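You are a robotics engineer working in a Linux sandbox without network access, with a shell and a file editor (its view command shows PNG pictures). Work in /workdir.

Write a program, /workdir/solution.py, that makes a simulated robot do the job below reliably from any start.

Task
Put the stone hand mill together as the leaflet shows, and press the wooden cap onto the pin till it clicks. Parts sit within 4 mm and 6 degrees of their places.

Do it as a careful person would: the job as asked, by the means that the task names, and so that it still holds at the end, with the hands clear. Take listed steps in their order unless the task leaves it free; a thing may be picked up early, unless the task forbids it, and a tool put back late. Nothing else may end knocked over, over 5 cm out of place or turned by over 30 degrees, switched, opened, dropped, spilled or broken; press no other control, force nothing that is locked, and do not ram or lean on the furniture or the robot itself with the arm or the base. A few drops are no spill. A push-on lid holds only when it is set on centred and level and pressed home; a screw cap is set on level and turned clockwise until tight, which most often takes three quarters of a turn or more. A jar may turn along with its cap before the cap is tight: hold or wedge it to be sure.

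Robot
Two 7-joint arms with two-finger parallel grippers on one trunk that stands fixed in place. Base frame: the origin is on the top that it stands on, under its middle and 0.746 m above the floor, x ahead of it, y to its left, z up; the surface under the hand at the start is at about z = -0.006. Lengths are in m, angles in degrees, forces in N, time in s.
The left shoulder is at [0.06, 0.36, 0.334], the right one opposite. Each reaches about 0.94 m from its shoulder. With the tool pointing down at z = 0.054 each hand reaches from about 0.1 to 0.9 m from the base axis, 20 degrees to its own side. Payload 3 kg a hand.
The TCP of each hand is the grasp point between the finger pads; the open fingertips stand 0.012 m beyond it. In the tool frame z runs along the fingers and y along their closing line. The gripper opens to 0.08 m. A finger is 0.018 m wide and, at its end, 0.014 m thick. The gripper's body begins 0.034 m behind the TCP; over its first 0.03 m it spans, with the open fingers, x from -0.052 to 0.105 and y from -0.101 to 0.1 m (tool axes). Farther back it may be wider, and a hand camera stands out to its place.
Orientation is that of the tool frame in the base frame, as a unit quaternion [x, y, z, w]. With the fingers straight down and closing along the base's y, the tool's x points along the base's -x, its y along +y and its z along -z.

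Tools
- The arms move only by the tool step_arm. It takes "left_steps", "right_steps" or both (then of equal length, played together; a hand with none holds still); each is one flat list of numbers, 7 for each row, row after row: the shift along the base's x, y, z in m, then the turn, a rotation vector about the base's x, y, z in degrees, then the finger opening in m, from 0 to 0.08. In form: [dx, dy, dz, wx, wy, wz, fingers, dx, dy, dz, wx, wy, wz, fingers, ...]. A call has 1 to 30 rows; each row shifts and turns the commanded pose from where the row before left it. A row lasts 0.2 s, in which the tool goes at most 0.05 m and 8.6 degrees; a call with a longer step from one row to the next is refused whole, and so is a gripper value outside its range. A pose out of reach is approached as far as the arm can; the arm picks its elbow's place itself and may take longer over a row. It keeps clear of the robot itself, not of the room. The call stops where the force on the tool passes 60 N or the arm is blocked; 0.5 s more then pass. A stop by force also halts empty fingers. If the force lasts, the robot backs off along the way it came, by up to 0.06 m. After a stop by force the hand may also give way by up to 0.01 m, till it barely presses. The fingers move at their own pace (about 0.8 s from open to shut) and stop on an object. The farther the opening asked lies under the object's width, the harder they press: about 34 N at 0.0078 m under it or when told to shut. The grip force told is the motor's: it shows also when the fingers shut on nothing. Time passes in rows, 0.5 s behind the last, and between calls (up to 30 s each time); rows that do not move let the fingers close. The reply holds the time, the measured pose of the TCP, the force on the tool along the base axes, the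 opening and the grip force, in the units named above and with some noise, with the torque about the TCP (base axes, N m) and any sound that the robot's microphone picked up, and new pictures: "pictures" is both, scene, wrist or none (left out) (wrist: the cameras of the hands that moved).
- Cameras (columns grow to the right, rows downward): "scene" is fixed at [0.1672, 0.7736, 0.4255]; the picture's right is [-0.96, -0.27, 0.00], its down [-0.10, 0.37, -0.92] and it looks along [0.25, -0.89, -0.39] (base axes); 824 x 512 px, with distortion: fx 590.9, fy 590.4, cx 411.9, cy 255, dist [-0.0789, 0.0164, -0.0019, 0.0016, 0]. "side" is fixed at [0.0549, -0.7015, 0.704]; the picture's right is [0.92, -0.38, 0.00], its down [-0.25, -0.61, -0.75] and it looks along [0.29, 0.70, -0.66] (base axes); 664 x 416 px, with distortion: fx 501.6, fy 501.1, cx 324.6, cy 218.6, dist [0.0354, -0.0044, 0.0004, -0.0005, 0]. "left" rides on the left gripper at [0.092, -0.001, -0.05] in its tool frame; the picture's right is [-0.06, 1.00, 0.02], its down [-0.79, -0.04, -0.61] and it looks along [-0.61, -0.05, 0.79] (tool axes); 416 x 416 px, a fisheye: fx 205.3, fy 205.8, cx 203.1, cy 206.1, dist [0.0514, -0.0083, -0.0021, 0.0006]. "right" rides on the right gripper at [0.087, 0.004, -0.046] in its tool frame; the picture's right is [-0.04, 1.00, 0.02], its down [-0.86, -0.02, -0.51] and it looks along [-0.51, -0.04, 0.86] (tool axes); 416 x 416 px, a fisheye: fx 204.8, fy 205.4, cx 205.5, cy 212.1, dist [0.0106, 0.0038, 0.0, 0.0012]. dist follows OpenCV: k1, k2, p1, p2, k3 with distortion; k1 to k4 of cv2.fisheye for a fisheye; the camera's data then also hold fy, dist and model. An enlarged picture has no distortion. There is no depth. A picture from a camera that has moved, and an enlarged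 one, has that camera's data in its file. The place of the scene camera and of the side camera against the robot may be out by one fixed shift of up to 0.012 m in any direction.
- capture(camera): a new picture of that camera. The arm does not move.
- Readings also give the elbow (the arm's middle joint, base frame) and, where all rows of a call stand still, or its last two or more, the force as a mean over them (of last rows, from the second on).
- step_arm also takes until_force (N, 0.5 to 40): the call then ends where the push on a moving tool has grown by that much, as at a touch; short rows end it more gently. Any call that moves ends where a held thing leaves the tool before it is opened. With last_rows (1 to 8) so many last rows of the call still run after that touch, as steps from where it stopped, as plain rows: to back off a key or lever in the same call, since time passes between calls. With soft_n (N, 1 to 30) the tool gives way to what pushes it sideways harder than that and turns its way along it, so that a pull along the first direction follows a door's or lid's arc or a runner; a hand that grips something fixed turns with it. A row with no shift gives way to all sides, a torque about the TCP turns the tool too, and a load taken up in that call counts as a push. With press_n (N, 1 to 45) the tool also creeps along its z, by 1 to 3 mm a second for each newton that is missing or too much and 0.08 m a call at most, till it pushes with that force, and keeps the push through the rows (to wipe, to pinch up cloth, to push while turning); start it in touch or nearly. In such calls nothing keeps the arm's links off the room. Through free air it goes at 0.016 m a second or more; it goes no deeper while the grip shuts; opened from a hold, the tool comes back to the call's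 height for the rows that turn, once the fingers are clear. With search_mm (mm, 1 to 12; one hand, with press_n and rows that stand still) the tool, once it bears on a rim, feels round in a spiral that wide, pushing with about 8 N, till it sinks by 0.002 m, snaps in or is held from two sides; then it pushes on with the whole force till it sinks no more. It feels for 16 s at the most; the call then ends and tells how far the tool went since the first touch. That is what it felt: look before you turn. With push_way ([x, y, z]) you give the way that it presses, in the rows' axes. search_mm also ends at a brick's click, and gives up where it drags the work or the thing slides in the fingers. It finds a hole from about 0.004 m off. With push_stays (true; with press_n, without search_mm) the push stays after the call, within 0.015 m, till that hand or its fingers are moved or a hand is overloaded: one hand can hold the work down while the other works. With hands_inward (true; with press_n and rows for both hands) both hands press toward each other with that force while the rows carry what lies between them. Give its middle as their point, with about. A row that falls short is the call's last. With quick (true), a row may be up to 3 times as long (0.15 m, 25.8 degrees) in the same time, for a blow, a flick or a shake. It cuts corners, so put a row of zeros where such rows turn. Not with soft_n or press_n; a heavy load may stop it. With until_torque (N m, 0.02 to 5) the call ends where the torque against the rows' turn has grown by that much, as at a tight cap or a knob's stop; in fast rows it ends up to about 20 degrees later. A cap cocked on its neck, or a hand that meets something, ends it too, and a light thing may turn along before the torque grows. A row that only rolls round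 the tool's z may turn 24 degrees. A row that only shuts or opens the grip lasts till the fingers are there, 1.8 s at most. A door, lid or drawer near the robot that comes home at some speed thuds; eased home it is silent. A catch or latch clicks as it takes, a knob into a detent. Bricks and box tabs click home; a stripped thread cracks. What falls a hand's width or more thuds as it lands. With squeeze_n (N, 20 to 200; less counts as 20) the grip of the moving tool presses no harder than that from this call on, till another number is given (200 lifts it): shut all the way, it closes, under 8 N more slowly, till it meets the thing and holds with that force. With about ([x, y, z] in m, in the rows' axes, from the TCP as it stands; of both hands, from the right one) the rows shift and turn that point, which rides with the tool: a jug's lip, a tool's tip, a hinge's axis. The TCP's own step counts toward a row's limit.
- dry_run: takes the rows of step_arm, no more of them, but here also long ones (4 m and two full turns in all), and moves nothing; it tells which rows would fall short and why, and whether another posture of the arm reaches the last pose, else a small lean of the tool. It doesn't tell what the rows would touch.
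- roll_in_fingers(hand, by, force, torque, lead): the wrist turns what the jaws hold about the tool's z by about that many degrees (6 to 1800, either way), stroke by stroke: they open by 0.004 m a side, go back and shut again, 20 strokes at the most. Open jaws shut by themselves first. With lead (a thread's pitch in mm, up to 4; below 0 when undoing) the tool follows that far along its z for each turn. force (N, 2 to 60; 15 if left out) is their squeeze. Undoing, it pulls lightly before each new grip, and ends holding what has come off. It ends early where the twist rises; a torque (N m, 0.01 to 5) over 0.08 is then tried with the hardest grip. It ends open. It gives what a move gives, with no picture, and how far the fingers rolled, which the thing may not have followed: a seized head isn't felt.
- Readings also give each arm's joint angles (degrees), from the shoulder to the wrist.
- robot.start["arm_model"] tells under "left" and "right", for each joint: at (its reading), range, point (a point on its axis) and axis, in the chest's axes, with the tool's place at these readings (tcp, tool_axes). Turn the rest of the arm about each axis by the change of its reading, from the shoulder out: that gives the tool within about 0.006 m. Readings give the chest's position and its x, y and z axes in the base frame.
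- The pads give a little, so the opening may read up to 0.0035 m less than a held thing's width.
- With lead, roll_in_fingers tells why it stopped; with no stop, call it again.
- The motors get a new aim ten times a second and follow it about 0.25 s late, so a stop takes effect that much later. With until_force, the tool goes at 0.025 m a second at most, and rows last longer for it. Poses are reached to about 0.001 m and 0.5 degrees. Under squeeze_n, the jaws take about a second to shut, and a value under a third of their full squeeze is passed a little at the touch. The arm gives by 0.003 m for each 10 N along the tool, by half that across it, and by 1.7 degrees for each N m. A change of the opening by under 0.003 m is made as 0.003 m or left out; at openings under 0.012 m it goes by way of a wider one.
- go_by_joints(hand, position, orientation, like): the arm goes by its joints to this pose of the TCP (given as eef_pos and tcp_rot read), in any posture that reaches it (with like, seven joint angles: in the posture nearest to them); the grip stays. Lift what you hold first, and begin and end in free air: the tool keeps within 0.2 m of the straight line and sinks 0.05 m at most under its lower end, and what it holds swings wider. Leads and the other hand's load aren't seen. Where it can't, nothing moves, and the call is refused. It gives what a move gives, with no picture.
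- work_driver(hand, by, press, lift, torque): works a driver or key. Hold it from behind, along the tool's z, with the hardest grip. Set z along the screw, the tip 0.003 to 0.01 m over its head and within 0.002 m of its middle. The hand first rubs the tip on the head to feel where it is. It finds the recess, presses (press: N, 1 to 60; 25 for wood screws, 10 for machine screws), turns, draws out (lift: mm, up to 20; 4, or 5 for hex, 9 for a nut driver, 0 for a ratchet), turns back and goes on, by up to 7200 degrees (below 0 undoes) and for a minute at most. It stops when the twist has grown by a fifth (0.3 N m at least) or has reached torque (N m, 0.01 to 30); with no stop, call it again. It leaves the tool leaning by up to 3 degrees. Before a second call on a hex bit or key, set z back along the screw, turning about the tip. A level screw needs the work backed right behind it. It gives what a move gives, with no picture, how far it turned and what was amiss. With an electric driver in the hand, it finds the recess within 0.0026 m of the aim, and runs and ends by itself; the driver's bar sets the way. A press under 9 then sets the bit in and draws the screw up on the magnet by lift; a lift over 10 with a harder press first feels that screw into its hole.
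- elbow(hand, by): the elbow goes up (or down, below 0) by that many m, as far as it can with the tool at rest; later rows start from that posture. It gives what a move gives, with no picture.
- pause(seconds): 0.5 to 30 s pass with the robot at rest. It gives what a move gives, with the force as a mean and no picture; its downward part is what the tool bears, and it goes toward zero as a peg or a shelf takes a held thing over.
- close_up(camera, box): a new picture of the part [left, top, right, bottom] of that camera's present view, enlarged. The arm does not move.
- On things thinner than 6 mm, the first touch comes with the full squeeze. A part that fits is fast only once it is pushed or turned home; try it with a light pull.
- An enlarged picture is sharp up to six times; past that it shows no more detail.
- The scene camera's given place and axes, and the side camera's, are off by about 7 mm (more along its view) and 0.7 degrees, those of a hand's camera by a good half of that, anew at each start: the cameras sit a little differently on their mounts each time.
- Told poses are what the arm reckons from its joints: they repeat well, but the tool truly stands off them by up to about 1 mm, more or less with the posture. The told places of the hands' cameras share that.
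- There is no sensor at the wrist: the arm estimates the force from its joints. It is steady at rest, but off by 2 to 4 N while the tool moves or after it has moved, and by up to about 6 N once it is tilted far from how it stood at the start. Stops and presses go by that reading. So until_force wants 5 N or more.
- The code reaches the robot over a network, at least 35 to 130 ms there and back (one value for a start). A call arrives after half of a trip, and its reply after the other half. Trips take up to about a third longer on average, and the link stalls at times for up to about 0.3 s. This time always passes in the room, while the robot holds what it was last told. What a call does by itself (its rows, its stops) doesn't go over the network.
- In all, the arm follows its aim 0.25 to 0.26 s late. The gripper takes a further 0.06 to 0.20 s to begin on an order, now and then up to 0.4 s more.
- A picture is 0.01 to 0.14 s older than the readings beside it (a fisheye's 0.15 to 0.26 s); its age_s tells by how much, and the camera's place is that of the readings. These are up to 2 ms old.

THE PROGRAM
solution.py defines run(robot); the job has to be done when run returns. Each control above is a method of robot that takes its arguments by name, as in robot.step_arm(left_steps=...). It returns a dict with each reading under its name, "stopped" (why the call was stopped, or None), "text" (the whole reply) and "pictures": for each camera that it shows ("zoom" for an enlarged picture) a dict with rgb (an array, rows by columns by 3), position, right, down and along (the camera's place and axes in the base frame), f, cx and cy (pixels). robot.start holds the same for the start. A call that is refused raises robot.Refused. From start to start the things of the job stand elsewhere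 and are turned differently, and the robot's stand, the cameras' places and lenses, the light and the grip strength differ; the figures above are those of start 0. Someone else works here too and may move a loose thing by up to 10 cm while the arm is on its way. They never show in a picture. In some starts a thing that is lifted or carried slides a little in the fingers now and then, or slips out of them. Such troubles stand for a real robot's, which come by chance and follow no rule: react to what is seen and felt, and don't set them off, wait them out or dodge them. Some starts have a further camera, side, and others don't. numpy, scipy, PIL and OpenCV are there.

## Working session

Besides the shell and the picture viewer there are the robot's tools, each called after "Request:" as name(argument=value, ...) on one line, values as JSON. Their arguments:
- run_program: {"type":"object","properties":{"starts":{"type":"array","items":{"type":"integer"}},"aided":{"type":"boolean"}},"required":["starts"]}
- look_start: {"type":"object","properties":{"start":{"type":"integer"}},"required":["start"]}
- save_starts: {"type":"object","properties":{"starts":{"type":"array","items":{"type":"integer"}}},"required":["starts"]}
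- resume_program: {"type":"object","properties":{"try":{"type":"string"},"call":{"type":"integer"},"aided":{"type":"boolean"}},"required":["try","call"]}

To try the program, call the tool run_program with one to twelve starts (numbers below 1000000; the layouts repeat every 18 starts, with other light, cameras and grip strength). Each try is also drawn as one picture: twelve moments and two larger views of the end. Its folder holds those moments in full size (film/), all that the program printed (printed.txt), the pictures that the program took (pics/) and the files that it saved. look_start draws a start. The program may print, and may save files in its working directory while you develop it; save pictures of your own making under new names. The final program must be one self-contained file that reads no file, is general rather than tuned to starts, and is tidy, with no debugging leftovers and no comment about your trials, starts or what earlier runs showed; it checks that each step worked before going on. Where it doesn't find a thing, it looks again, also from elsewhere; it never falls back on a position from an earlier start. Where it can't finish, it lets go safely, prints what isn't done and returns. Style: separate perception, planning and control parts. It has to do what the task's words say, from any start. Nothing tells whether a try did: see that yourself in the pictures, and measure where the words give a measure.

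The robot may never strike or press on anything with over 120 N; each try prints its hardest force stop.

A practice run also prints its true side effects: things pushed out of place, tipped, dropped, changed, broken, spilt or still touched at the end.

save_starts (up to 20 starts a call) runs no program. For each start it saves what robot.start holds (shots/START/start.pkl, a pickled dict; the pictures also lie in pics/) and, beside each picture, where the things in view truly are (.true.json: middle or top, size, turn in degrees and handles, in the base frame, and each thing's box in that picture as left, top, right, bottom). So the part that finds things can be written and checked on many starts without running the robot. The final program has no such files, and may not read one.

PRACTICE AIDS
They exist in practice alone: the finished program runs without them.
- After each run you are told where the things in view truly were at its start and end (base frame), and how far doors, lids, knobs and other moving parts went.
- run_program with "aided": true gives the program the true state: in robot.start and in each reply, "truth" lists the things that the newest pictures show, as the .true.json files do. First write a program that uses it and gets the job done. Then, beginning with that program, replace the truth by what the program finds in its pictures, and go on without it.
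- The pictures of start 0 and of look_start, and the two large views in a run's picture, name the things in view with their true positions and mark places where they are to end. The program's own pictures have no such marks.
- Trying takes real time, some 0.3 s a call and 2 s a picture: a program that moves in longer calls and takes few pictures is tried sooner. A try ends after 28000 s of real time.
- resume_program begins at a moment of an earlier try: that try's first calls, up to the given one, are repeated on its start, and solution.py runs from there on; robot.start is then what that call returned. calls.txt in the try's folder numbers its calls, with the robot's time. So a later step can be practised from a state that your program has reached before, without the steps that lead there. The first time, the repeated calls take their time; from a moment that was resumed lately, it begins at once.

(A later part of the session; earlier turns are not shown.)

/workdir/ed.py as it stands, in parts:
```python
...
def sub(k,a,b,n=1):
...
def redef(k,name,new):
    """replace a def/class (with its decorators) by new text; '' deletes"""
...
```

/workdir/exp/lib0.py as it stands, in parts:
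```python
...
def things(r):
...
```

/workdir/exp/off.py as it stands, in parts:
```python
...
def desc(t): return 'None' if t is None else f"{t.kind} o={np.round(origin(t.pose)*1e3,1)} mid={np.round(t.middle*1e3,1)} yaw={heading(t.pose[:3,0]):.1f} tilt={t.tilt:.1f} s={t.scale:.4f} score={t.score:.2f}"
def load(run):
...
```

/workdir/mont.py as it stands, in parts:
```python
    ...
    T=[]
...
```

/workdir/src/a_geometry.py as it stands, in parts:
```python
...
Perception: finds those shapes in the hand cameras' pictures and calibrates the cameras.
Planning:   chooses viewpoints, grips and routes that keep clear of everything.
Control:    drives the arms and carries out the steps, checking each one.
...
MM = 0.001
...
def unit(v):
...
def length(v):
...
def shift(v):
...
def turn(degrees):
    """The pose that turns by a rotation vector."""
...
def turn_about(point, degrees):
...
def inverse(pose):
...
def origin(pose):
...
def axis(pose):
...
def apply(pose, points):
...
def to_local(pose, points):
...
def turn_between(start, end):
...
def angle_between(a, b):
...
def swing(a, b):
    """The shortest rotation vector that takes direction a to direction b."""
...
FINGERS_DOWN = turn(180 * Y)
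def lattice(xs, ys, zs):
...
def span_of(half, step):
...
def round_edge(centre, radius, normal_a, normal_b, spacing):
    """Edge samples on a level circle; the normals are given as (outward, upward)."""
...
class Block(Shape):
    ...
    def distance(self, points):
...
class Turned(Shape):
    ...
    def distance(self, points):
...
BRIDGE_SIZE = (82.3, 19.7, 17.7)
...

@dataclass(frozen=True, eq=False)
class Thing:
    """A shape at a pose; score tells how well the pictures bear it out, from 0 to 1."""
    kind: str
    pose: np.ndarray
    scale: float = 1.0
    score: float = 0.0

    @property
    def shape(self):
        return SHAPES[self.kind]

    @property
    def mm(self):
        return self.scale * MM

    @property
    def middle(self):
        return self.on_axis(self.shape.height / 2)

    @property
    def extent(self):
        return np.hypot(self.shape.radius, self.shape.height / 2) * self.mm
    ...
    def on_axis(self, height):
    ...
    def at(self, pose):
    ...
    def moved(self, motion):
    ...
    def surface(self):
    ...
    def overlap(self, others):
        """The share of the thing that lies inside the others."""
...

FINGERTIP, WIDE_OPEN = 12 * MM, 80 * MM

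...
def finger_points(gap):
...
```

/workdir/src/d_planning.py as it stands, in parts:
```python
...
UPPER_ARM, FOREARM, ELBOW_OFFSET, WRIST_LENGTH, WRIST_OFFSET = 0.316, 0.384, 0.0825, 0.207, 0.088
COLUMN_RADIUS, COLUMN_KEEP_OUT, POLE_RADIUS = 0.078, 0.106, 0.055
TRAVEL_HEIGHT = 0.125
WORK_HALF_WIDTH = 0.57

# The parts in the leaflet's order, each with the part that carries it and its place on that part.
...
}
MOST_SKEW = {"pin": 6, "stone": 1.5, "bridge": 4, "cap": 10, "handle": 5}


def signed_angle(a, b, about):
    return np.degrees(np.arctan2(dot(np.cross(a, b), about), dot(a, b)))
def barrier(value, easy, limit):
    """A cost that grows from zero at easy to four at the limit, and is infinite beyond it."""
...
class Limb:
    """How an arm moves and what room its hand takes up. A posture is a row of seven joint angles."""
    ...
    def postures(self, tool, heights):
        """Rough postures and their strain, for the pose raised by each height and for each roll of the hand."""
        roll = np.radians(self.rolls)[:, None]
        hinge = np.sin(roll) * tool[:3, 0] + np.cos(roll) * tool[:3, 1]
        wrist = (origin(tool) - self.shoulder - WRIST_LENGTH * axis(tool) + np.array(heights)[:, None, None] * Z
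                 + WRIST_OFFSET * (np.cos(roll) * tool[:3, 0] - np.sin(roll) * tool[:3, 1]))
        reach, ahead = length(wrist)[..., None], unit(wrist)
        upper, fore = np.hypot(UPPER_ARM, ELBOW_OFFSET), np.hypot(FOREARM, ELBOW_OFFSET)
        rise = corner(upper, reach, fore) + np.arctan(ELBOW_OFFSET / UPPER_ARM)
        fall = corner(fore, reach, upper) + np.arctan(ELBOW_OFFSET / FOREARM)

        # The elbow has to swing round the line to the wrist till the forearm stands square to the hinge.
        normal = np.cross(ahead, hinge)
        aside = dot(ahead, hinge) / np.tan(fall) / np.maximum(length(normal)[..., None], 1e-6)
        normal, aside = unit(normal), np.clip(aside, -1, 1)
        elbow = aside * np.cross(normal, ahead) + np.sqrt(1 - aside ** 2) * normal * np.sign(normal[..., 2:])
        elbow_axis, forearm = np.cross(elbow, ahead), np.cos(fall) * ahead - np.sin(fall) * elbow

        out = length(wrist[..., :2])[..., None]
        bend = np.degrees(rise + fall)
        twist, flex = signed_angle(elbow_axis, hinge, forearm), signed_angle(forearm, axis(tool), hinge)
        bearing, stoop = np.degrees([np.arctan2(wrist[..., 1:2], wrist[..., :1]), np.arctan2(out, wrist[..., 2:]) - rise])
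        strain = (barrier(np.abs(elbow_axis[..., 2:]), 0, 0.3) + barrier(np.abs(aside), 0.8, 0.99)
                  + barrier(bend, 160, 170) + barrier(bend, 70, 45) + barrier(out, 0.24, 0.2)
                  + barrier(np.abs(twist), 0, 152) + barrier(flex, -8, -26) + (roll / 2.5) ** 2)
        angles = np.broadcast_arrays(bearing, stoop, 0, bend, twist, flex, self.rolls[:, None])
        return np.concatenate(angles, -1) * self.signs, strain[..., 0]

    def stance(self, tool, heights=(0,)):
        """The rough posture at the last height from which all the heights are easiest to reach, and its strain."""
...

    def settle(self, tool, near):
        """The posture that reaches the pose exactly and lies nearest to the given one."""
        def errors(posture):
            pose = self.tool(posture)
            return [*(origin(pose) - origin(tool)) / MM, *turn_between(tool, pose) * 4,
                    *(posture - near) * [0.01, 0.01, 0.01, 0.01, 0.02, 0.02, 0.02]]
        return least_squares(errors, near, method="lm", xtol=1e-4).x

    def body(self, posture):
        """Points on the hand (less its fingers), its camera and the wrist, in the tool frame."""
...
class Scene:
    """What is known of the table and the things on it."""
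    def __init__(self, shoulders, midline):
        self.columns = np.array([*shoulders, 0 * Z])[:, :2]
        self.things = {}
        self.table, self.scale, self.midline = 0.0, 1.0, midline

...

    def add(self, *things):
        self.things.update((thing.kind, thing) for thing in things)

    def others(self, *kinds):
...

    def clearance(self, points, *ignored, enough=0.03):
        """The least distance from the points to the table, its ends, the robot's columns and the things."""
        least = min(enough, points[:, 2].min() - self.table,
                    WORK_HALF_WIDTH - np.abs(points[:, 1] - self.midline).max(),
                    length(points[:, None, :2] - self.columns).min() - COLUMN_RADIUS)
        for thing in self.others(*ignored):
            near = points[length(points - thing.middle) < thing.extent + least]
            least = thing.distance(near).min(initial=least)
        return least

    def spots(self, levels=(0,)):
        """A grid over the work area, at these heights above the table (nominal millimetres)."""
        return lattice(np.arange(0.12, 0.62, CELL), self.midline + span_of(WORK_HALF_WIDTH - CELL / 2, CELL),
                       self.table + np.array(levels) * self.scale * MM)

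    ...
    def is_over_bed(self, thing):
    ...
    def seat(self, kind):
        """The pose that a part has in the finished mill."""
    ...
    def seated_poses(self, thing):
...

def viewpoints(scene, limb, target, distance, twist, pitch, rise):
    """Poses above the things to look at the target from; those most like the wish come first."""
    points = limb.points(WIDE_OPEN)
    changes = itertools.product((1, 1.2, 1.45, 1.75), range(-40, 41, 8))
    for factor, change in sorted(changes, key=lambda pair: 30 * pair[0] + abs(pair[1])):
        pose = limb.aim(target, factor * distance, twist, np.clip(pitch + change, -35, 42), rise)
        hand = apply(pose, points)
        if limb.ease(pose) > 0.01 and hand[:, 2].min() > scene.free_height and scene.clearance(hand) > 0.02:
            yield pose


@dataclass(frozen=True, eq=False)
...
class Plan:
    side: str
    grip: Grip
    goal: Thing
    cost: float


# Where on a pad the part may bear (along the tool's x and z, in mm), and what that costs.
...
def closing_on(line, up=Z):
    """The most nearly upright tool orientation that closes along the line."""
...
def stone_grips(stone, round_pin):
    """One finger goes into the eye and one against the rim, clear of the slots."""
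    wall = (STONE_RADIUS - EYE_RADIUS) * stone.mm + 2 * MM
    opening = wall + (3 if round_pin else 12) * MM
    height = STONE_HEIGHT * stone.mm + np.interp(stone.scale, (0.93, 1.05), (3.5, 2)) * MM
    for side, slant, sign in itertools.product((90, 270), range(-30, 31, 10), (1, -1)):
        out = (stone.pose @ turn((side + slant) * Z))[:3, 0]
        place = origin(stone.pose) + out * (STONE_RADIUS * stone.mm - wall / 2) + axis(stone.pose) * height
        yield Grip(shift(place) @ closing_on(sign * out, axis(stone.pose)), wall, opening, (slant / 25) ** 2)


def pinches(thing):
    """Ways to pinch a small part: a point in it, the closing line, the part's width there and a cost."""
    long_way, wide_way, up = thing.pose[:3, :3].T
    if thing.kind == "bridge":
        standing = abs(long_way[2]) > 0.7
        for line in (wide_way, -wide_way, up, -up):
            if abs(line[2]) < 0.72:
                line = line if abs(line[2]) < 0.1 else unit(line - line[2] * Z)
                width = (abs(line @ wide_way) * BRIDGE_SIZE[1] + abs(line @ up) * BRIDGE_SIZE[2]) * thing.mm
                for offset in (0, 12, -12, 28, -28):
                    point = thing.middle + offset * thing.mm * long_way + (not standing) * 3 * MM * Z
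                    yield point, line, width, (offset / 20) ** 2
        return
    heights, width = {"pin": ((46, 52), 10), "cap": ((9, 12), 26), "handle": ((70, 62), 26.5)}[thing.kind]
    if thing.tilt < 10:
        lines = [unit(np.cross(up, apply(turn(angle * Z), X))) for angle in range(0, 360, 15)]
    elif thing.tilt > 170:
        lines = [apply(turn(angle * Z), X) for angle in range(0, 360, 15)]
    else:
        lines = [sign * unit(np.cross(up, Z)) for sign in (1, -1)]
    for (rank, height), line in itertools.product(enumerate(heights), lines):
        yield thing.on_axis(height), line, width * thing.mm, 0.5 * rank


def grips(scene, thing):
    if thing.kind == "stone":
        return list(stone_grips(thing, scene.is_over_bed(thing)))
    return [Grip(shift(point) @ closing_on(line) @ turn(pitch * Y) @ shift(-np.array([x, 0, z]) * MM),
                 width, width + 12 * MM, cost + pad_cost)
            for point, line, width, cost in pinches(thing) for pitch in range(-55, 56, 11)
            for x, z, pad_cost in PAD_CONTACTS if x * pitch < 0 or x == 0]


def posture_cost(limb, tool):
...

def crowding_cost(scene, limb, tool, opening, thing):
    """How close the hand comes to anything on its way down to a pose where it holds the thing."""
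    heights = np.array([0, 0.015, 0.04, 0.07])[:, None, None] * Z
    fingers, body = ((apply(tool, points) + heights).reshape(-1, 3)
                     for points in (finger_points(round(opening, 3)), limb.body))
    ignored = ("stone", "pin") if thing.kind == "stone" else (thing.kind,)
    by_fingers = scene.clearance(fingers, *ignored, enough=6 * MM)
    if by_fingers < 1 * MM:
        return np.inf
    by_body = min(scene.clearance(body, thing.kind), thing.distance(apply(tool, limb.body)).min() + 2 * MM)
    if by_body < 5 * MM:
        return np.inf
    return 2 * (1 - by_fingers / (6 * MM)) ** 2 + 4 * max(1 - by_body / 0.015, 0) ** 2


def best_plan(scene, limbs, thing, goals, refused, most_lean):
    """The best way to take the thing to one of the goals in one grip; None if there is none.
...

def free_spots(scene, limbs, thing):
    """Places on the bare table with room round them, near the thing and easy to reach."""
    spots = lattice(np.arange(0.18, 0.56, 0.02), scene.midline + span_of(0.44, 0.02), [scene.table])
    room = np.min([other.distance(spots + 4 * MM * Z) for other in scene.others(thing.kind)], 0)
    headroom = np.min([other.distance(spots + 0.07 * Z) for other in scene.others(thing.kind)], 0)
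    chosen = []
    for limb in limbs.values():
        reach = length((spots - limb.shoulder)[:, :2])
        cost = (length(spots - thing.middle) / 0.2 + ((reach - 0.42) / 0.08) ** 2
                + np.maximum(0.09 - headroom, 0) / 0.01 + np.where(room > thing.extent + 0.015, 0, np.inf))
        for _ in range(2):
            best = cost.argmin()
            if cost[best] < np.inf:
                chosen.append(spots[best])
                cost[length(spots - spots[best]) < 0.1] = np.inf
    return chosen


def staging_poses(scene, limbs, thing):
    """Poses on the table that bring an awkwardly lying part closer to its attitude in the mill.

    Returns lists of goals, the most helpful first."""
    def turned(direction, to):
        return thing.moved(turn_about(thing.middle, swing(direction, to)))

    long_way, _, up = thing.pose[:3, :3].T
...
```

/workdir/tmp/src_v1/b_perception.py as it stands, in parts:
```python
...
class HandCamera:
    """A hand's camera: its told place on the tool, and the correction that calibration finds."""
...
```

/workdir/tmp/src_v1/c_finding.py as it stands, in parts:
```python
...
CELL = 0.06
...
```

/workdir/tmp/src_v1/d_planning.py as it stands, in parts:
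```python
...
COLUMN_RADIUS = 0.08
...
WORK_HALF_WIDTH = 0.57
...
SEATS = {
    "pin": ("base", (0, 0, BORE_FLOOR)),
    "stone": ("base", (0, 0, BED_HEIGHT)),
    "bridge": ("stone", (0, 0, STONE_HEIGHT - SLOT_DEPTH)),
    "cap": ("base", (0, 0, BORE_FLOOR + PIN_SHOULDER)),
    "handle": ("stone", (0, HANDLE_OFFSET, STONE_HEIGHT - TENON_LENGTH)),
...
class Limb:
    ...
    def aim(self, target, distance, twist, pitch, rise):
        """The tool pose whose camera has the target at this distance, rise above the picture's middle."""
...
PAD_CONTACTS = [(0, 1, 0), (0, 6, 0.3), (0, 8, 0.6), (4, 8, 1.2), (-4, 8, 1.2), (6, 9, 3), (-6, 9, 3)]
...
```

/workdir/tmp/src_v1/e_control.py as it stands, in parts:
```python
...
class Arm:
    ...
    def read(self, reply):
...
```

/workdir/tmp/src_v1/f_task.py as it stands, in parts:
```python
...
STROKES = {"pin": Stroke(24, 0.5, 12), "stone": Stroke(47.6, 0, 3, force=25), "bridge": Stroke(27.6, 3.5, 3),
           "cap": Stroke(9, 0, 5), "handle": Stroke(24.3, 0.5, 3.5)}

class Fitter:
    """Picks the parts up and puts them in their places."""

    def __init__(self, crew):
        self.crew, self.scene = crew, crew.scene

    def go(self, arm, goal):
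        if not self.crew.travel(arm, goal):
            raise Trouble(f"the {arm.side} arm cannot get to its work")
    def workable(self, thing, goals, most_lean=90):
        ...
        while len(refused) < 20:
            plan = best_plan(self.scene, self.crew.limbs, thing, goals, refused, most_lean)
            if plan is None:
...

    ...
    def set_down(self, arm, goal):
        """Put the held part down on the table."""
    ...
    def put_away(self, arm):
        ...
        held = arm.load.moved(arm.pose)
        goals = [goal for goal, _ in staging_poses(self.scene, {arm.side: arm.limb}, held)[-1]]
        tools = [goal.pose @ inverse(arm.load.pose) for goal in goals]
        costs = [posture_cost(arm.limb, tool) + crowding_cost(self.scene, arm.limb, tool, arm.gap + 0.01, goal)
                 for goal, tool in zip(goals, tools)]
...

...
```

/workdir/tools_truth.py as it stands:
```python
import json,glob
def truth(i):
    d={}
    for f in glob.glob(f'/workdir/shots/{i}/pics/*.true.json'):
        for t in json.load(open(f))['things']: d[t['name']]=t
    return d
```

```bash
cd /workdir && cat > tmp/ed2.py <<'EOF'
from ed import *
sub('d','[0.01, 0.01, 0.01, 0.01, 0.02, 0.02, 0.02]','[0.01, 0.01, 0.01, 0.01, 0.01, 0.01, 0.01 + 0.1 * same_roll]')
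sub('d','def settle(self, tool, near):','def settle(self, tool, near, same_roll):')
sub('d','COLUMN_RADIUS, COLUMN_KEEP_OUT, POLE_RADIUS = 0.078, 0.106, 0.055','COLUMN_RADIUS, POLE_RADIUS, SELF_MARGIN = 0.078, 0.05, 0.024')
sub('d','self.columns = np.array([*shoulders, 0 * Z])[:, :2]','self.columns = np.array(shoulders)[:, :2]')
redef('d','clearance','''
    def column_clearance(self, points):
        return length(points[:, None, :2] - self.columns).min() - COLUMN_RADIUS

    def clearance(self, points, *ignored, enough=0.03):
        """The least distance from the points to the table, its edges, the robot's columns and the things."""
        least = min(enough, points[:, 2].min() - self.table, self.far_edge - points[:, 0].max(),
                    WORK_HALF_WIDTH - np.abs(points[:, 1] - self.midline).max(),
                    self.column_clearance(points), length(points[:, :2]).min() - POLE_RADIUS)
        for thing in self.others(*ignored):
            near = points[length(points - thing.middle) < thing.extent + least]
            least = thing.distance(near).min(initial=least)
        return least
''')
sub('d','''    def add(self, *things):''','''    @property
    def far_edge(self):
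        """The leaflet stands at the back of the table; a wall may follow right behind it."""
        leaflet = self.things.get("leaflet")
        return leaflet.pose[0, 3] + leaflet.shape.high[0] * MM if leaflet else 0.7

    def add(self, *things):''')
sub('d','np.arange(0.12, 0.62, CELL), self.midline + span_of(WORK_HALF_WIDTH - CELL / 2, CELL),','np.arange(0.12, self.far_edge - CELL, CELL),\n                       self.midline + span_of(WORK_HALF_WIDTH - CELL / 2, CELL),')
redef('d','route','''
def arm_clearance(scene, limb, tool, posture, *ignored):
    return min(scene.clearance(apply(tool, limb.body(posture)), *ignored),
               scene.column_clearance(apply(tool, limb.hand)) - SELF_MARGIN)


def crossing(scene, limb, posture, goal, carried, sink=0.0):
    """Postures that lead over the things, from straight above the hand to straight above the goal.

    carried are the points of the fingers and their load, in the tool frame; sink tells how much
    lower than the goal the hand is to go later. Gives None if there is no such way."""
    def room(posture):
        tool = limb.tool(posture)
        return min(arm_clearance(scene, limb, tool, posture), scene.clearance(apply(tool, carried)))

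    start, points = limb.tool(posture), np.concatenate([limb.hand, limb.camera_body, carried])
    for floor in scene.free_height + np.arange(0, 0.25, 0.025):
        up, down = (max(floor - apply(pose, points)[:, 2].min(), 0) for pose in (start, goal))
        rough, strain = limb.stance(goal, np.linspace(-sink, down, 3))
        if strain == np.inf:
            break
        first, last = limb.settle(shift(up * Z) @ start, posture, False), limb.settle(shift(down * Z) @ goal, rough, True)
        postures = np.linspace(first, last, int(np.abs((last - first) / [3, 3, 3, 3, 6, 6, 10]).max()) + 2)
        needed = np.clip(0.8 * min(room(first), room(last)), 2 * MM, 0.012)
        if all(room(between) > needed and apply(limb.tool(between), points)[:, 2].min() > scene.free_height - 0.01
               for between in postures[1:]):
            return postures
    return None
''')
redef('d','viewpoints','''
def viewpoints(scene, limb, target, distance, twist, pitch, rise):
    """Poses above the things to look at the target from; those most like the wish come first."""
    changes = itertools.product((1, 1.2, 1.45, 1.75), range(-40, 41, 8))
    for factor, change in sorted(changes, key=lambda pair: 30 * pair[0] + abs(pair[1])):
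        pose = limb.aim(target, factor * distance, twist, np.clip(pitch + change, -35, 48), rise)
        posture, strain = limb.stance(pose)
        lowest = apply(pose, np.concatenate([limb.body(posture), finger_points(WIDE_OPEN)]))[:, 2].min()
        if strain < 3 and lowest > scene.free_height and arm_clearance(scene, limb, pose, posture) > 0.02:
            yield pose
''')
redef('d','posture_cost','''
def lean_cost(tool):
    lean = angle_between(axis(tool), -Z)
    return (lean / 22) ** 2 if lean < 62 else np.inf


def posture_cost(limb, tool):
    """How awkward it is for the arm to come down to a pose; infinite where it cannot."""
    return lean_cost(tool) + limb.stance(tool, WAY_DOWN)[1]
''')
redef('d','crowding_cost','''
def crowding_cost(scene, limb, tool, opening, thing):
    """How close the hand comes to anything on its way down to a pose where it holds the thing."""
    way = [shift(height * Z) @ tool for height in (0, 0.015, 0.04, 0.07)]
    fingers = np.concatenate([apply(pose, finger_points(round(opening, 3))) for pose in way])
    ignored = ("stone", "pin") if thing.kind == "stone" else (thing.kind,)
    cost = barrier(scene.clearance(fingers, *ignored, enough=6 * MM), 6 * MM, 1 * MM) / 3
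    if cost == np.inf or thing.distance(apply(tool, limb.hand)).min() < 3 * MM:
        return np.inf
    posture, least = limb.stance(tool, WAY_DOWN)[0], np.inf
    for pose in way:
        least = min(least, arm_clearance(scene, limb, pose, posture, thing.kind))
        if least < 5 * MM:
            return np.inf
    return cost + barrier(least, 0.015, 5 * MM) / 2
''')
sub('d','''TRAVEL_HEIGHT = 0.125
''','''TRAVEL_HEIGHT = 0.125
WAY_DOWN = (0.14, 0.07, 0)
''')
redef('d','best_plan','''
def best_plan(scene, limbs, thing, goals, refused, most_lean, most_cost):
    """The best way to take the thing to one of the goals in one grip; None if there is none.

    refused lists (side, tool pose) that proved out of reach. Cheap estimates are refined only
    while they lead the queue."""
    def awkwardness(side, tool):
        if any(side == other and length(origin(tool) - origin(pose)) < 0.03 and length(turn_between(tool, pose)) < 14
               for other, pose in refused):
            return np.inf
        return posture_cost(limbs[side], tool)

    def refinements(side, grip):
        hold = inverse(thing.pose) @ grip.tool
        ends = goal_poses @ hold
        upright = np.flatnonzero(-ends[:, 2, 2] > np.cos(np.radians(most_lean)))
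        least = lean_cost(ends[ends[:, 2, 2].argmin()]) if len(upright) else np.inf
        yield grip.cost + lean_cost(grip.tool) + least, None
        cost = grip.cost + awkwardness(side, grip.tool)
        yield cost + least, None
        cost += crowding_cost(scene, limbs[side], grip.tool, grip.opening, thing)
        yield cost + least, None
        alike = side, *hold[:3, :3].round(2).flat, *(origin(hold) / 0.03).round()
        if alike not in rankings:
            rankings[alike] = sorted((awkwardness(side, ends[i]), i) for i in upright)
        best = Plan(side, grip, thing, np.inf)
        for estimate, i in rankings[alike][:24]:
            if cost + estimate + 1 >= best.cost:
                break
            yield cost + estimate, None
            total = cost + awkwardness(side, ends[i]) + crowding_cost(scene, limbs[side], ends[i], grip.opening, goals[i])
            best = min(best, Plan(side, grip, goals[i], total), key=lambda plan: plan.cost)
        yield best.cost, best

    goal_poses, rankings = np.reshape([goal.pose for goal in goals], (-1, 4, 4)), {}
    queue = [(grip.cost, i, None, refinements(side, grip))
             for i, (side, grip) in enumerate(itertools.product(limbs, grips(scene, thing)))]
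    heapq.heapify(queue)
    while queue and queue[0][0] < most_cost:
        _, i, plan, steps = queue[0]
        if plan:
            return plan
        cost, plan = next(steps)
        heapq.heapreplace(queue, (cost, i, plan, steps))
    return None
''')
redef('d','free_spots','''
def free_spots(scene, limbs, thing):
    """Places on the table or on the plain board that have room round them and are easy to reach."""
    footprint = round_edge(0 * Z, thing.extent + 0.01, (0, 1), (0, 1), 1)[:, 0]
    footprint = np.concatenate([footprint, footprint / 2, [0 * Z]])
    grid = lattice(np.arange(0.16, scene.far_edge - 0.1, 0.025), scene.midline + span_of(0.46, 0.025), [scene.table])
    board = scene.things.get("board")
    if board:
        on_board = board.distance(grid[:, None] + footprint + 5 * MM * Z).max(1) < 0
        grid[on_board, 2] += board.shape.height * board.mm
    spots = np.array([spot for spot in grid if scene.clearance(spot + footprint + 6 * MM * Z, thing.kind) > 4 * MM])
    headroom = np.min([other.distance(spots + 0.08 * Z) for other in scene.others(thing.kind)], 0)
    headroom = np.minimum(headroom, WORK_HALF_WIDTH - 0.05 - np.abs(spots[:, 1] - scene.midline))
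    chosen, crowding = [], np.maximum(0.13 - headroom, 0) / 0.015
    for limb in 3 * list(limbs.values()):
        cost = crowding + ((length((spots - limb.shoulder)[:, :2]) - 0.4) / 0.1) ** 2
        chosen.append(spots[cost.argmin()])
        crowding = crowding + 100 * (length(spots - chosen[-1]) < 0.08)
    return chosen


def resting_poses(attitudes, spots):
    return [attitude.moved(turn(yaw * Z)).set_down(spot)
            for attitude in attitudes for spot in spots for yaw in range(0, 360, 20)]
''')
redef('d','staging_poses','''
def handier_attitudes(thing):
    """Lists of attitudes that are a step closer to the one that the part has in the mill, the best first."""
    def turned(direction, to):
        return thing.moved(turn_about(thing.middle, swing(direction, to)))

    long_way, _, up = thing.pose[:3, :3].T
    if thing.kind == "bridge":
        on_side = abs(up[2]) < 0.6 and abs(long_way[2]) < 0.7
        return [[turned(sign * way, Z) for sign in (1, -1)] for way in [up, long_way][:1 + on_side]]
    stages = [[turned(up, Z)]]
    if thing.tilt > 120:
        stages.append([turned(up, apply(turn(angle * Z), X)) for angle in range(0, 360, 30)])
    return stages


def next_move(scene, limbs, thing, refused, foresight=True):
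    """The plan that takes a part into its seat, or else to a place from which it can be taken further."""
    lifted = shift(STROKES[thing.kind].short * thing.mm * Z)
    seats = [goal.moved(lifted) for goal in scene.seated_poses(thing)]
    direct = best_plan(scene, limbs, thing, seats, refused, 47, 18)
    if direct:
        return replace(direct, final=True)
    spots, stages = free_spots(scene, limbs, thing), handier_attitudes(thing)
    for attitudes in stages + foresight * [[thing]]:
        goals = resting_poses(attitudes, spots)
        for _ in range(6):
            plan = best_plan(scene, limbs, thing, goals, refused, 62, 28)
            if plan is None:
                break
            if not foresight or next_move(scene, limbs, plan.goal, refused, False):
                return plan
            goals = [goal for goal in goals if length(goal.middle - plan.goal.middle) > 0.01
                     or 30 < length(turn_between(goal.pose, plan.goal.pose)) < 150]
    return None
''')
sub('d','''    goal: Thing
    cost: float
''','''    goal: Thing
    cost: float
    final: bool = False
''')
# strokes belong to planning
s=open('src/f_task.py').read(); i=s.index('class Fitter'); head=s[:i].strip('\n'); open('src/f_task.py','w').write(s[i:])
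sub('d','''"cap": 10, "handle": 5}
''','''"cap": 10, "handle": 5}


'''+head+'\n')
EOF
python3 -c "exec(open('tmp/ed2.py').read())"; cat > exp/sim.py <<'EOF'
exec(open('exp/off.py').read())
model,chest,_=pickle.load(open('runs/019_start11/q.pkl','rb'))
S0=pickle.load(open('shots/0/start.pkl','rb'))
def mklimbs():
    L={}
    for s in ('right','left'):
        cam=HandCamera(S0['pictures'][s],shift(S0[s+'_eef_pos'])@FINGERS_DOWN)
        L[s]=Limb(np.add(chest,model[s]['point'][0]),model[s],cam)
    return L
limbs=mklimbs()
def at_mid(kind,R,s,c): t=Thing(kind,R,s); return t.moved(shift(np.array(c)-t.middle))
def mkscene(n):
    T={k.split()[-1] if 'board' not in k else k.split()[0]:v for k,v in {**truth((n+18)%36),**truth(n)}.items()}
    b=T['base']; s=b['size'][0]/0.21; sc=Scene([l.shoulder for l in limbs.values()],b['centre'][1]); sc.table=tz=b['foot_top_z'][0]; sc.scale=s
    foot=lambda v:np.array([*v['centre'][:2],tz]); yaw=lambda v,d=0:turn((v['yaw']+d)*Z)
    sc.add(Thing('base',shift(foot(b)),s),Thing('leaflet',shift(foot(T['leaflet']))@yaw(T['leaflet'],90)@shift(-0.0965*X)))
    if 'beech' in T: sc.add(Thing('rack',shift(foot(T['beech']))@yaw(T['beech']),s))
    if 'square' in T: sc.add(Thing('board',shift(foot(T['square']))@yaw(T['square']),T['square']['size'][0]/0.18))
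    for k,name in (('stone','millstone'),('pin','pin'),('cap','cap'),('handle','handle'),('bridge','bridge')):
        v=T[name]; t=v['tilt']; opts=[yaw(v)]
        if t>3: opts=[yaw(v)@turn(sg*t*(X if k=='bridge' and t>16 else Y)) for sg in (1,-1)]
        c=[at_mid(k,R,s,v['centre']) for R in opts]
        c=min(c,key=lambda x:-min(o.distance(x.surface()).min() for o in sc.others()))
        c=c.moved(shift(max(tz-c.surface()[:,2].min(),0)*Z)); sc.add(c)
    return sc
def descend(limb,q,tool,h):
    """min-norm IK down from h above tool"""
    for z in np.linspace(h,0,6): q=limb.settle(shift(z*Z)@tool,q,False)
    return q
def swivel(limb,q):
    q=q*limb.signs; return np.degrees(np.arcsin((turn(q[0]*Z)@turn(q[1]*Y)@turn(q[2]*Z))[2,1]))
def play(sc,verbose=True):
    out=[]; ok=True
    for kind in SEATS:
        refused=[]; txt=kind[:3]; t0=time.time()
        for step in range(12):
            thing=sc.things[kind]; p=next_move(sc,limbs,thing,refused)
            if p is None: txt+=' NONE'; ok=False; break
            l=limbs[p.side]; q=l.settle(shift(l.shoulder+[0.38,0,0.25])@FINGERS_DOWN,np.array([0,-28,0,110,0,98,0.]),True)
            end=p.goal.pose@inverse(thing.pose)@p.grip.tool; f=finger_points(round(p.grip.opening,3))
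            a=crossing(sc,l,q,p.grip.tool,f)
            if a is None: refused.append((p.side,p.grip.tool)); txt+=' x1'; continue
            q=descend(l,a[-1],p.grip.tool,l.tool(a[-1])[2,3]-p.grip.tool[2,3]); del sc.things[kind]
            b=crossing(sc,l,q,end,np.concatenate([f,to_local(p.grip.tool,thing.surface())])); sc.add(thing)
            if b is None: refused.append((p.side,end)); txt+=' x2'; continue
            q2=descend(l,b[-1],end,l.tool(b[-1])[2,3]-end[2,3])
            txt+=f" {p.side[0]}{p.cost:.0f}"
            la,lb=angle_between(axis(p.grip.tool),-Z),angle_between(axis(end),-Z)
            if la+lb>1: txt+=f"({la:.0f}>{lb:.0f})"
            for x in (q,q2):
                if abs(swivel(l,x))>10 or abs(x[4])>100 or x[3]>170 or not -200<x[6]<110 or x[5]<-28: txt+=f"[sw{swivel(l,x):.0f} q{x[2]:.0f},{x[3]:.0f},{x[4]:.0f},{x[5]:.0f},{x[6]:.0f}]"
            sc.add(p.goal)
            if p.final: break
        if p and p.final: sc.add(p.goal.moved(shift(-STROKES[kind].short*thing.mm*Z)))
        else: sc.add(thing.at(sc.seat(kind))); ok=False
        out.append(txt+(f" {time.time()-t0:.0f}s" if time.time()-t0>4 else ''))
    return ok,' | '.join(out)
if __name__=='__main__' and len(sys.argv)>1:
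    for n in eval(sys.argv[1]): print(n,play(mkscene(n))[1],flush=True)
EOF
export OMP_NUM_THREADS=1; (timeout 560 python3 exp/sim.py "range(0,9)" > tmp/o1.txt 2>&1 &  timeout 560 python3 exp/sim.py "[*range(9,18),24]" > tmp/o2.txt 2>&1; wait); cat tmp/o1.txt tmp/o2.txt
```

```text
0 pin l0 | sto r0 | bri r3 | cap r1 | han l1(11>11)
1 pin l0 | sto x1 x1 x1 x1 x1 x1 NONE | bri x1 l3(11>3) | cap l1 | han l0
2 pin l0 | sto r0 | bri l2 | cap l1 | han l1(11>11)
3 pin l0 | sto r0 | bri NONE | cap r3(11>11) | han l0
4 pin x1 l1(11>11) | sto x1 x1 x1 x1 x1 x1 NONE | bri l8(22>30) | cap l2(11>11) | han l3(22>22)
5 pin l0 | sto x1 r0 | bri r2 r0 r0 r0 r0 r0 r0 r0 r0 r0 r0 r0 61s | cap x1 x1 x1 x1 x1 x1 x1 x1 r5(22>22) 12s | han r0
6 pin l0 | sto r0 | bri NONE | cap l1 | han r0
7 pin l1(11>11) | sto r0 | bri r0 r0 r0 r0 r0 r0 r0 r0 r0 r0 r0 r0 391s | cap l2(11>11) | han l2(11>11)
8 pin l0 | sto r0 | bri r7(22>22) | cap r13(44>44) 4s | han l0
9 pin l2(11>11) | sto r0 | bri l7(11>11) | cap l2(11>11) | han l0
10 pin l0 | sto l0 | bri r7(22>22) | cap l1 | han l16(44>44)[sw-7 q10,105,137,13,22] x2 r14(33>53)[sw-21 q-41,133,-6,68,-209] r1(11>11) 5s
11 pin r0 | sto r0 | bri r6(11>4) | cap l6(22>22) | han l0
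12 pin l0 | sto r0 | bri r2 | cap r1 | han r10(44>42)
13 pin l0 | sto r0 | bri NONE 68s | cap l9(22>22) 4s | han l0
14 pin l0 | sto r0 | bri l8(11>19) | cap l1 | han l0
15 pin l0 | sto r0 | bri l2 | cap l1 | han l2(11>11)
16 pin r0 | sto r0 | bri l2(11>0) | cap r1 | han l1(11>11)
17 pin r6(33>33) | sto x1 x1 x1 x1 x1 x1 x1 x1 x1 x1 x1 x1 | bri r11(33>33) | cap r5(22>22) | han r2(22>22)
24 pin l0 | sto r0 | bri NONE | cap l1 | han r0
```

```bash
cd /workdir && cat > exp/k2.py <<'EOF'
exec(open('exp/sim.py').read())
l=limbs['right']
# strain map: lean direction (wrist displaced toward dir; 0 = outward) x r, camera up / down
for z,lean in ((0.01,45),(0.07,45),(0.07,30)):
  for cam in (0,180):
    print('z',z,'lean',lean,'camera','up' if cam==0 else 'down','dirs',list(range(-180,180,20)))
    for r in (0.25,0.35,0.45,0.55,0.65):
        print(r,' '.join(f"{min(l.stance(shift([0.06+r,-0.36,z])@turn(d*Z)@turn(lean*Y)@turn(cam*Z)@FINGERS_DOWN,WAY_DOWN)[1],99):4.1f}".replace('99.0','   .') for d in range(-180,180,20)))
print('upright',[ (r,round(float(l.stance(shift([0.06+r,-0.36,0.01])@FINGERS_DOWN,WAY_DOWN)[1]),1)) for r in np.arange(0.15,0.4,0.02).round(2).tolist()])
sc=mkscene(1); thing=sc.things['stone']; p=next_move(sc,limbs,thing,[]); l=limbs[p.side]
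q=l.settle(shift(l.shoulder+[0.38,0,0.25])@FINGERS_DOWN,np.array([0,-28,0,110,0,98,0.]),True)
print(p.side,arm_clearance(sc,l,l.tool(q),q))
EOF
python3 exp/k2.py
```

```text
z 0.01 lean 45 camera up dirs [-180, -160, -140, -120, -100, -80, -60, -40, -20, 0, 20, 40, 60, 80, 100, 120, 140, 160]
0.25    .    .    .    .    .    .  1.8  0.7  0.3  0.0  0.1  0.5  1.4    .    .    .    .    .
0.35    .    .    .    .    .  3.4  1.2  0.6  0.1  0.0  0.3  0.4  1.4  3.5    .    .    .    .
0.45    .  4.5    .    .    .  3.0  1.1  0.6  0.3  0.0  0.1  0.3  1.1  2.2    .    .    .  4.8
0.55    .  4.6    .    .    .  2.4  0.9  0.5  0.1  0.0  0.3  0.5  1.2  1.9    .    .    .  4.4
0.65    .  5.2    .    .  3.6  2.4  1.1  4.3    .    .    .  4.1  1.4  1.4  5.2    .    .  5.3
z 0.01 lean 45 camera down dirs [-180, -160, -140, -120, -100, -80, -60, -40, -20, 0, 20, 40, 60, 80, 100, 120, 140, 160]
0.25    .    .    .    .    .    .  3.1  2.1  1.7  1.6  1.8  2.2  3.2    .    .    .    .    .
0.35    .    .    .    .    .  4.6  2.5  1.9  1.5  1.6  2.0  2.2  3.3    .    .    .    .    .
0.45    .  5.8    .    .    .  4.1  2.2  1.8  1.7  1.6  1.8  2.2    .    .    .    .    .  6.6
0.55    .  5.8    .    .    .  3.4  1.9  1.7  1.5  1.6  2.1  4.3    .    .    .    .    .  7.5
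0.65    .  6.0    .    .  4.3  3.2  2.0  5.4    .    .    .    .    .    .    .    .    .    .
z 0.07 lean 45 camera up dirs [-180, -160, -140, -120, -100, -80, -60, -40, -20, 0, 20, 40, 60, 80, 100, 120, 140, 160]
0.25    .    .    .    .    .  5.1  1.3  0.8  0.1  0.0  0.3  0.4  1.8  5.3    .    .    .    .
0.35    .  6.3    .    .    .  3.6  1.1  0.5  0.2  0.0  0.1  0.5  1.6  2.9    .    .    .  6.5
0.45    .  5.3    .    .    .  2.5  0.9  0.4  0.2  0.0  0.2  0.6  1.3  2.6    .    .    .  5.0
0.55    .  5.5    .    .    .  2.6  1.5  0.5  0.4  0.0  0.1  0.6  0.8  2.0    .    .    .  5.4
0.65  7.4    .    .    .  3.5  2.5  1.9  2.7    .    .    .  4.1  1.2  2.1    .    .    .    .
z 0.07 lean 45 camera down dirs [-180, -160, -140, -120, -100, -80, -60, -40, -20, 0, 20, 40, 60, 80, 100, 120, 140, 160]
0.25    .    .    .    .    .  6.2  2.6  2.1  1.6  1.6  1.9  2.3  3.6    .    .    .    .    .
0.35    .  7.6    .    .    .  4.7  2.3  1.8  1.7  1.6  1.9  2.4  5.8    .    .    .    .  8.4
0.45    .  6.5    .    .    .  3.5  2.1  1.6  1.5  1.6  1.9  2.8    .    .    .    .    .  8.1
0.55    .  6.4    .    .    .  3.5  2.5  1.7  1.7  1.6  1.9  6.0    .    .    .    .    .    .
0.65  8.5    .    .    .  4.1  3.3  2.8  3.8    .    .    .    .    .    .    .    .    .    .
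z 0.07 lean 30 camera up dirs [-180, -160, -140, -120, -100, -80, -60, -40, -20, 0, 20, 40, 60, 80, 100, 120, 140, 160]
0.25    .    .    .    .    .    .  3.6  1.3  0.4  0.2  0.4  1.4  3.9    .    .    .    .    .
0.35    .  8.6    .    .    .  2.4  1.3  0.4  0.1  0.0  0.1  0.5  0.9  2.5    .    .    .  8.5
0.45  5.3    .    .    .  3.6  1.5  1.1  0.3  0.1  0.0  0.2  0.5  0.7  2.0  3.5    .    .    .
0.55  3.5  4.7    .  4.6  2.2  1.4  0.9  0.5  0.3  0.0  0.1  0.3  0.6  1.3  2.8  4.0    .  4.0
0.65  1.5  5.0  3.8  2.5  1.7  1.1  0.7  0.7  0.2  0.4  0.5  0.4  1.1  1.5  1.9  2.9  3.4  3.3
z 0.07 lean 30 camera down dirs [-180, -160, -140, -120, -100, -80, -60, -40, -20, 0, 20, 40, 60, 80, 100, 120, 140, 160]
0.25    .    .    .    .    .    .  4.8  2.6  1.9  1.8  2.2  3.3    .    .    .    .    .    .
0.35    .  9.9    .    .    .  3.3  2.3  1.6  1.5  1.6  1.9  2.7    .    .    .    .    . 10.2
0.45  6.2    .    .    .  4.3  2.4  2.1  1.5  1.5  1.6  2.0  3.6    .    .    .    .    .    .
0.55  1.9  2.8    .  4.9  2.7  2.2  1.8  1.6  1.6  1.6  1.9    .    .    .    .    .    .  2.7
0.65  0.0  2.6  3.7  2.7  2.1  1.7  1.5  1.7  1.5  2.0  2.4    .    .    .    .  3.1  3.4  2.6
upright [(0.15, inf), (0.17, inf), (0.19, inf), (0.21, inf), (0.23, inf), (0.25, inf), (0.27, inf), (0.29, inf), (0.31, inf), (0.33, 3.0), (0.35, 1.1), (0.37, 0.1), (0.39, 0.0)]
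right -0.016800000000000037
```

```bash
cd /workdir && cat > tmp/ed3.py <<'EOF'
from ed import *
sub('d','needed = np.clip(0.8 * min(room(first), room(last)), 2 * MM, 0.012)','needed = min(room(first) - 2 * MM, room(last) - 2 * MM, 0.012)')
sub('d','barrier(bend, 160, 170) + barrier(bend, 70, 45) + barrier(out, 0.24, 0.2)','barrier(bend, 163, 172) + barrier(bend, 125, 45) + barrier(out, 0.23, 0.198)')
sub('d','''        standing = abs(long_way[2]) > 0.7
''','')
sub('d','''                for offset in (0, 12, -12, 28, -28):
                    point = thing.middle + offset * thing.mm * long_way + (not standing) * 3 * MM * Z
                    yield point, line, width, (offset / 20) ** 2
''','''                backs = [back for back in np.outer((1, -1), np.cross(line, long_way)) if back[2] > -0.5]
                for offset, back in itertools.product((0, 12, -12, 29, -29), backs):
                    yield thing.middle + offset * thing.mm * long_way + 3 * MM * back, line, width, (offset / 20) ** 2
''')
EOF
python3 -c "exec(open('tmp/ed3.py').read())"; cat > exp/k3.py <<'EOF'
exec(open('exp/sim.py').read().split("if __name__")[0])
for n in eval(sys.argv[1]):
    sc=mkscene(n); kind=sys.argv[2]
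    for k in SEATS:
        if k==kind: break
        sc.add(sc.things[k].at(sc.seat(k)))
    th=sc.things[kind]; print(n,desc(th),np.round(axis(th.pose),2), 'min dist',[ (o.kind,round(o.distance(th.surface()).min()*1e3)) for o in sc.others(kind) if o.distance(th.surface()).min()<0.08])
    for s,l in limbs.items():
        G=grips(sc,th); A=[g for g in G if posture_cost(l,g.tool)<np.inf]
        B=sorted([(g.cost+posture_cost(l,g.tool)+crowding_cost(sc,l,g.tool,g.opening,th),angle_between(axis(g.tool),-Z)) for g in A])
        B=[b for b in B if b[0]<np.inf]
        print('  ',s,len(G),len(A),len(B),np.round(B[:3],1).tolist())
EOF
python3 exp/k3.py "[3,6,24,13,31]" bridge; python3 - <<'EOF'
from tools_truth import truth
for n in (3,6,24,13,31): print(n,truth(n)['wooden bridge'])
EOF
```

```text
3 bridge o=[ 237.  -352.8    5.5] mid=[ 238.  -354.    13.8] yaw=130.0 tilt=11.0 s=0.9524 score=0.00 [ 0.12 -0.15  0.98] min dist [('rack', 0)]
   right 530 92 0 []
   left 530 235 0 []
6 bridge o=[ 244.8 -388.4   -2.3] mid=[ 249.  -388.     4.8] yaw=95.0 tilt=31.0 s=0.9286 score=0.00 [0.51 0.04 0.86] min dist [('rack', 3), ('cap', 76)]
   right 530 50 0 []
   left 530 284 0 []
24 bridge o=[ 233.8 -389.9    2.1] mid=[ 242.  -389.     2.1] yaw=96.0 tilt=90.0 s=0.9286 score=0.00 [0.99 0.1  0.  ] min dist [('rack', 11), ('cap', 76)]
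   right 530 50 0 []
   left 530 274 0 []
13 bridge o=[ 382.  -176.9   -2.3] mid=[ 378. -175.    5.] yaw=65.0 tilt=31.0 s=0.9619 score=0.00 [-0.47  0.22  0.86] min dist [('leaflet', 52), ('rack', 3), ('handle', 64)]
   right 530 346 33 [[3.6, 11.0], [3.9, 11.0], [4.7, 11.0]]
   left 530 244 59 [[1.6, 0.0], [2.0, 11.0], [2.0, 0.0]]
31 bridge o=[ 378.3 -170.2   -2.1] mid=[ 376. -169.    6.] yaw=62.0 tilt=18.0 s=0.9619 score=0.00 [-0.27  0.15  0.95] min dist [('leaflet', 53), ('rack', 0), ('handle', 69)]
   right 530 400 89 [[1.0, 0.0], [1.1, 0.0], [1.3, 0.0]]
   left 530 261 91 [[1.3, 11.0], [1.3, 0.0], [1.3, 0.0]]
3 {'name': 'wooden bridge', 'centre': [0.238, -0.354, 0.013], 'size': [0.079, 0.019, 0.017], 'yaw': 130.0, 'tilt': 11, 'foot_top_z': [-0.002, 0.029]}
6 {'name': 'wooden bridge', 'centre': [0.249, -0.388, 0.004], 'size': [0.077, 0.019, 0.017], 'yaw': 95.0, 'tilt': 31, 'foot_top_z': [-0.007, 0.016]}
24 {'name': 'wooden bridge', 'centre': [0.242, -0.389, 0.002], 'size': [0.077, 0.019, 0.017], 'yaw': 96.0, 'tilt': 90, 'foot_top_z': [-0.007, 0.011]}
13 {'name': 'wooden bridge', 'centre': [0.378, -0.175, 0.005], 'size': [0.08, 0.019, 0.017], 'yaw': 65.0, 'tilt': 31, 'foot_top_z': [-0.008, 0.017], 'box': [-9, 91, 29, 135]}
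31 {'name': 'wooden bridge', 'centre': [0.376, -0.169, 0.006], 'size': [0.08, 0.019, 0.017], 'yaw': 62.0, 'tilt': 18, 'foot_top_z': [-0.008, 0.02], 'box': [5, 71, 46, 110]}
```

```bash
cd /workdir && cat > tmp/ed4.py <<'EOF'
from ed import *
redef('d','Grip','''
@dataclass(frozen=True, eq=False)
class Grip:
    """A tool pose in which the fingers close on a part, and the part as it lies once they have closed."""
    tool: np.ndarray
    held: Thing
    opening: float
    cost: float
''')
sub('d','closing_on(sign * out, axis(stone.pose)), wall, opening,','closing_on(sign * out, axis(stone.pose)), stone, opening,')
redef('d','pinches','''
def bar_pinches(bar, obstacles):
    """Pinches across a bar. Pads that close askew turn it till it lies flat against them."""
    long_way, wide_way, up = bar.pose[:3, :3].T
    faces = [face for face in (wide_way, up) if abs(face[2]) < 0.72]
    for face, offset, skew in itertools.product(faces, (0, 12, -12, 29, -29), (0, 22, -22, 44, -44)):
        point = bar.middle + offset * bar.mm * long_way
        line = unit(face - face[2] * Z)
        width = (abs(line @ wide_way) * BRIDGE_SIZE[1] + abs(line @ up) * BRIDGE_SIZE[2]) * bar.mm
        width = width / np.cos(np.radians(skew)) + PAD_WIDTH * np.tan(np.radians(abs(skew)))
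        skewed = turn_about(point, skew * Z)
        if skew and (abs(long_way[2]) > 0.7 or bar.moved(skewed).overlap(obstacles) > 0):
            continue
        held, line = bar.moved(skewed @ turn_about(point, swing(face, line))), skewed[:3, :3] @ line
        for back, sign in itertools.product(np.outer((1, -1), np.cross(line, held.pose[:3, 0])), (1, -1)):
            if back[2] > -0.5:
                yield Grip(shift(point + 3 * MM * back) @ closing_on(sign * line), held, width + 12 * MM,
                           (offset / 20) ** 2 + abs(skew) / 5)


def round_pinches(thing):
    heights, width = {"pin": ((46, 52), 10), "cap": ((9, 12), 26), "handle": ((70, 62), 26.5)}[thing.kind]
    if 10 < thing.tilt < 170:
        across = [Z, -Z]
    else:
        across = [apply(turn(angle * Z), X) for angle in range(0, 360, 15)]
    for (rank, height), way in itertools.product(enumerate(heights), across):
        yield Grip(shift(thing.on_axis(height)) @ closing_on(unit(np.cross(axis(thing.pose), way))), thing,
                   width * thing.mm + 12 * MM, 0.5 * rank)
''')
redef('d','grips','''
def grips(scene, thing):
    if thing.kind == "stone":
        return list(stone_grips(thing, scene.is_over_bed(thing)))
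    pinches = bar_pinches(thing, scene.others("bridge")) if thing.kind == "bridge" else round_pinches(thing)
    return [replace(pinch, tool=pinch.tool @ turn(pitch * Y) @ shift(-np.array([x, 0, z]) * MM), cost=pinch.cost + cost)
            for pinch in pinches for pitch in range(-55, 56, 11)
            for x, z, cost in PAD_CONTACTS if x == 0 or abs(pitch) > 20]
''')
sub('a','FINGERTIP, WIDE_OPEN = 12 * MM, 80 * MM','FINGERTIP, PAD_WIDTH, WIDE_OPEN = 12 * MM, 18 * MM, 80 * MM')
sub('d','hold = inverse(thing.pose) @ grip.tool','hold = inverse(grip.held.pose) @ grip.tool')
sub('d','''    final: bool = False
''','''    final: bool = False

    @property
    def end(self):
        return self.goal.pose @ inverse(self.grip.held.pose) @ self.grip.tool
''')
sub('exp/sim.py','end=p.goal.pose@inverse(thing.pose)@p.grip.tool','end=p.end')
sub('exp/sim.py','range(12)','range(6)')
EOF
python3 -c "exec(open('tmp/ed4.py').read())"; export OMP_NUM_THREADS=1; python3 exp/k3.py "[3,6,24]" bridge;  (timeout 500 python3 exp/sim.py "range(0,9)" > tmp/o1.txt 2>&1 &  timeout 500 python3 exp/sim.py "[*range(9,18),24]" > tmp/o2.txt 2>&1; wait); cat tmp/o1.txt tmp/o2.txt
```

```text
3 bridge o=[ 237.  -352.8    5.5] mid=[ 238.  -354.    13.8] yaw=130.0 tilt=11.0 s=0.9524 score=0.00 [ 0.12 -0.15  0.98] min dist [('rack', 0)]
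   right 3120 519 29 [[11.5, 44.0], [11.6, 44.0], [12.6, 44.0]]
   left 3120 1373 28 [[14.7, 22.0], [14.8, 22.0], [14.9, 22.0]]
6 bridge o=[ 244.8 -388.4   -2.3] mid=[ 249.  -388.     4.8] yaw=95.0 tilt=31.0 s=0.9286 score=0.00 [0.51 0.04 0.86] min dist [('rack', 3), ('cap', 76)]
   right 2210 466 4 [[19.4, 33.0], [19.9, 44.0], [21.2, 33.0]]
   left 2210 913 1 [[23.2, 33.0]]
24 bridge o=[ 233.8 -389.9    2.1] mid=[ 242.  -389.     2.1] yaw=96.0 tilt=90.0 s=0.9286 score=0.00 [0.99 0.1  0.  ] min dist [('rack', 11), ('cap', 76)]
   right 2340 430 0 []
   left 2340 899 0 []
0 pin l0 | sto r0 | bri r2 | cap r1 | han l3(11>11)
1 pin l0 | sto r2 | bri r6(22>14) | cap l1 | han l1
2 pin l0 | sto r2 | bri l2 | cap l1 | han l1
3 pin l0 | sto r1 | bri x1 r18(44>33) 9s | cap r3(11>11) | han r0
4 pin r1(11>11) | sto r2 | bri x2 l12(22>30) 8s | cap l2(11>11) | han l3(22>22)
5 pin l0 | sto r0 | bri r1 r0 r0 r0 r0 r0 176s | cap x1 x1 x1 x1 x1 r5(22>22) 8s | han r0
6 pin l1 | sto r0 | bri r22(33>33) r7(22>22) 9s | cap l1 | han r0
7 pin l0 | sto r1 | bri l22(55>35) r15(44>46) 52s | cap l2(11>11) | han l3(11>11)
8 pin r0 | sto r0 | bri r7(22>22) | cap r12(44>44) 4s | han l0
9 pin l2(11>11) | sto r0 | bri l10(22>22) | cap r2(11>11) | han r0
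10 pin r1(11>11) | sto l0 | bri r7(22>22) | cap r1(11>11) | han l16(44>44)[sw-7 q10,105,137,13,22] x2 r15(33>53)[sw-21 q-41,133,-6,68,-209] r0 4s
11 pin r0 | sto r0 | bri r8(22>7) | cap l7(22>22) | han r1(11>11)
12 pin r0 | sto r1 | bri r2 | cap r1 | han r10(44>42)
13 pin l0 | sto r1 | bri l3 | cap l9(22>22) 4s | han l1
14 pin l0 | sto r0 | bri l10(22>30) | cap l1 | han r0
15 pin l0 | sto r0 | bri l2 | cap l1 | han l2(11>11)
16 pin r0 | sto r1 | bri l2(11>0) | cap r1 | han l1
17 pin r5(22>22) | sto l0 | bri r10(33>33) | cap r4(22>22) | han r5(33>33) 5s
24 pin l1 | sto r0 | bri NONE 7s | cap l1 | han r0
```

```bash
cd /workdir && python3 -c "
from mont import montage
import cv2,glob
f=sorted(glob.glob('runs/017_start20/film/*'))[1:7]+sorted(glob.glob('runs/017_start23/film/*'))[1:7]
import numpy as np
ims=[cv2.resize(cv2.imread(x),(448,280)) for x in f]
cv2.imwrite('tmp/m.png',np.vstack([np.hstack(ims[i:i+4]) for i in (0,4,8)]))
"
```

```text
(no output)
```

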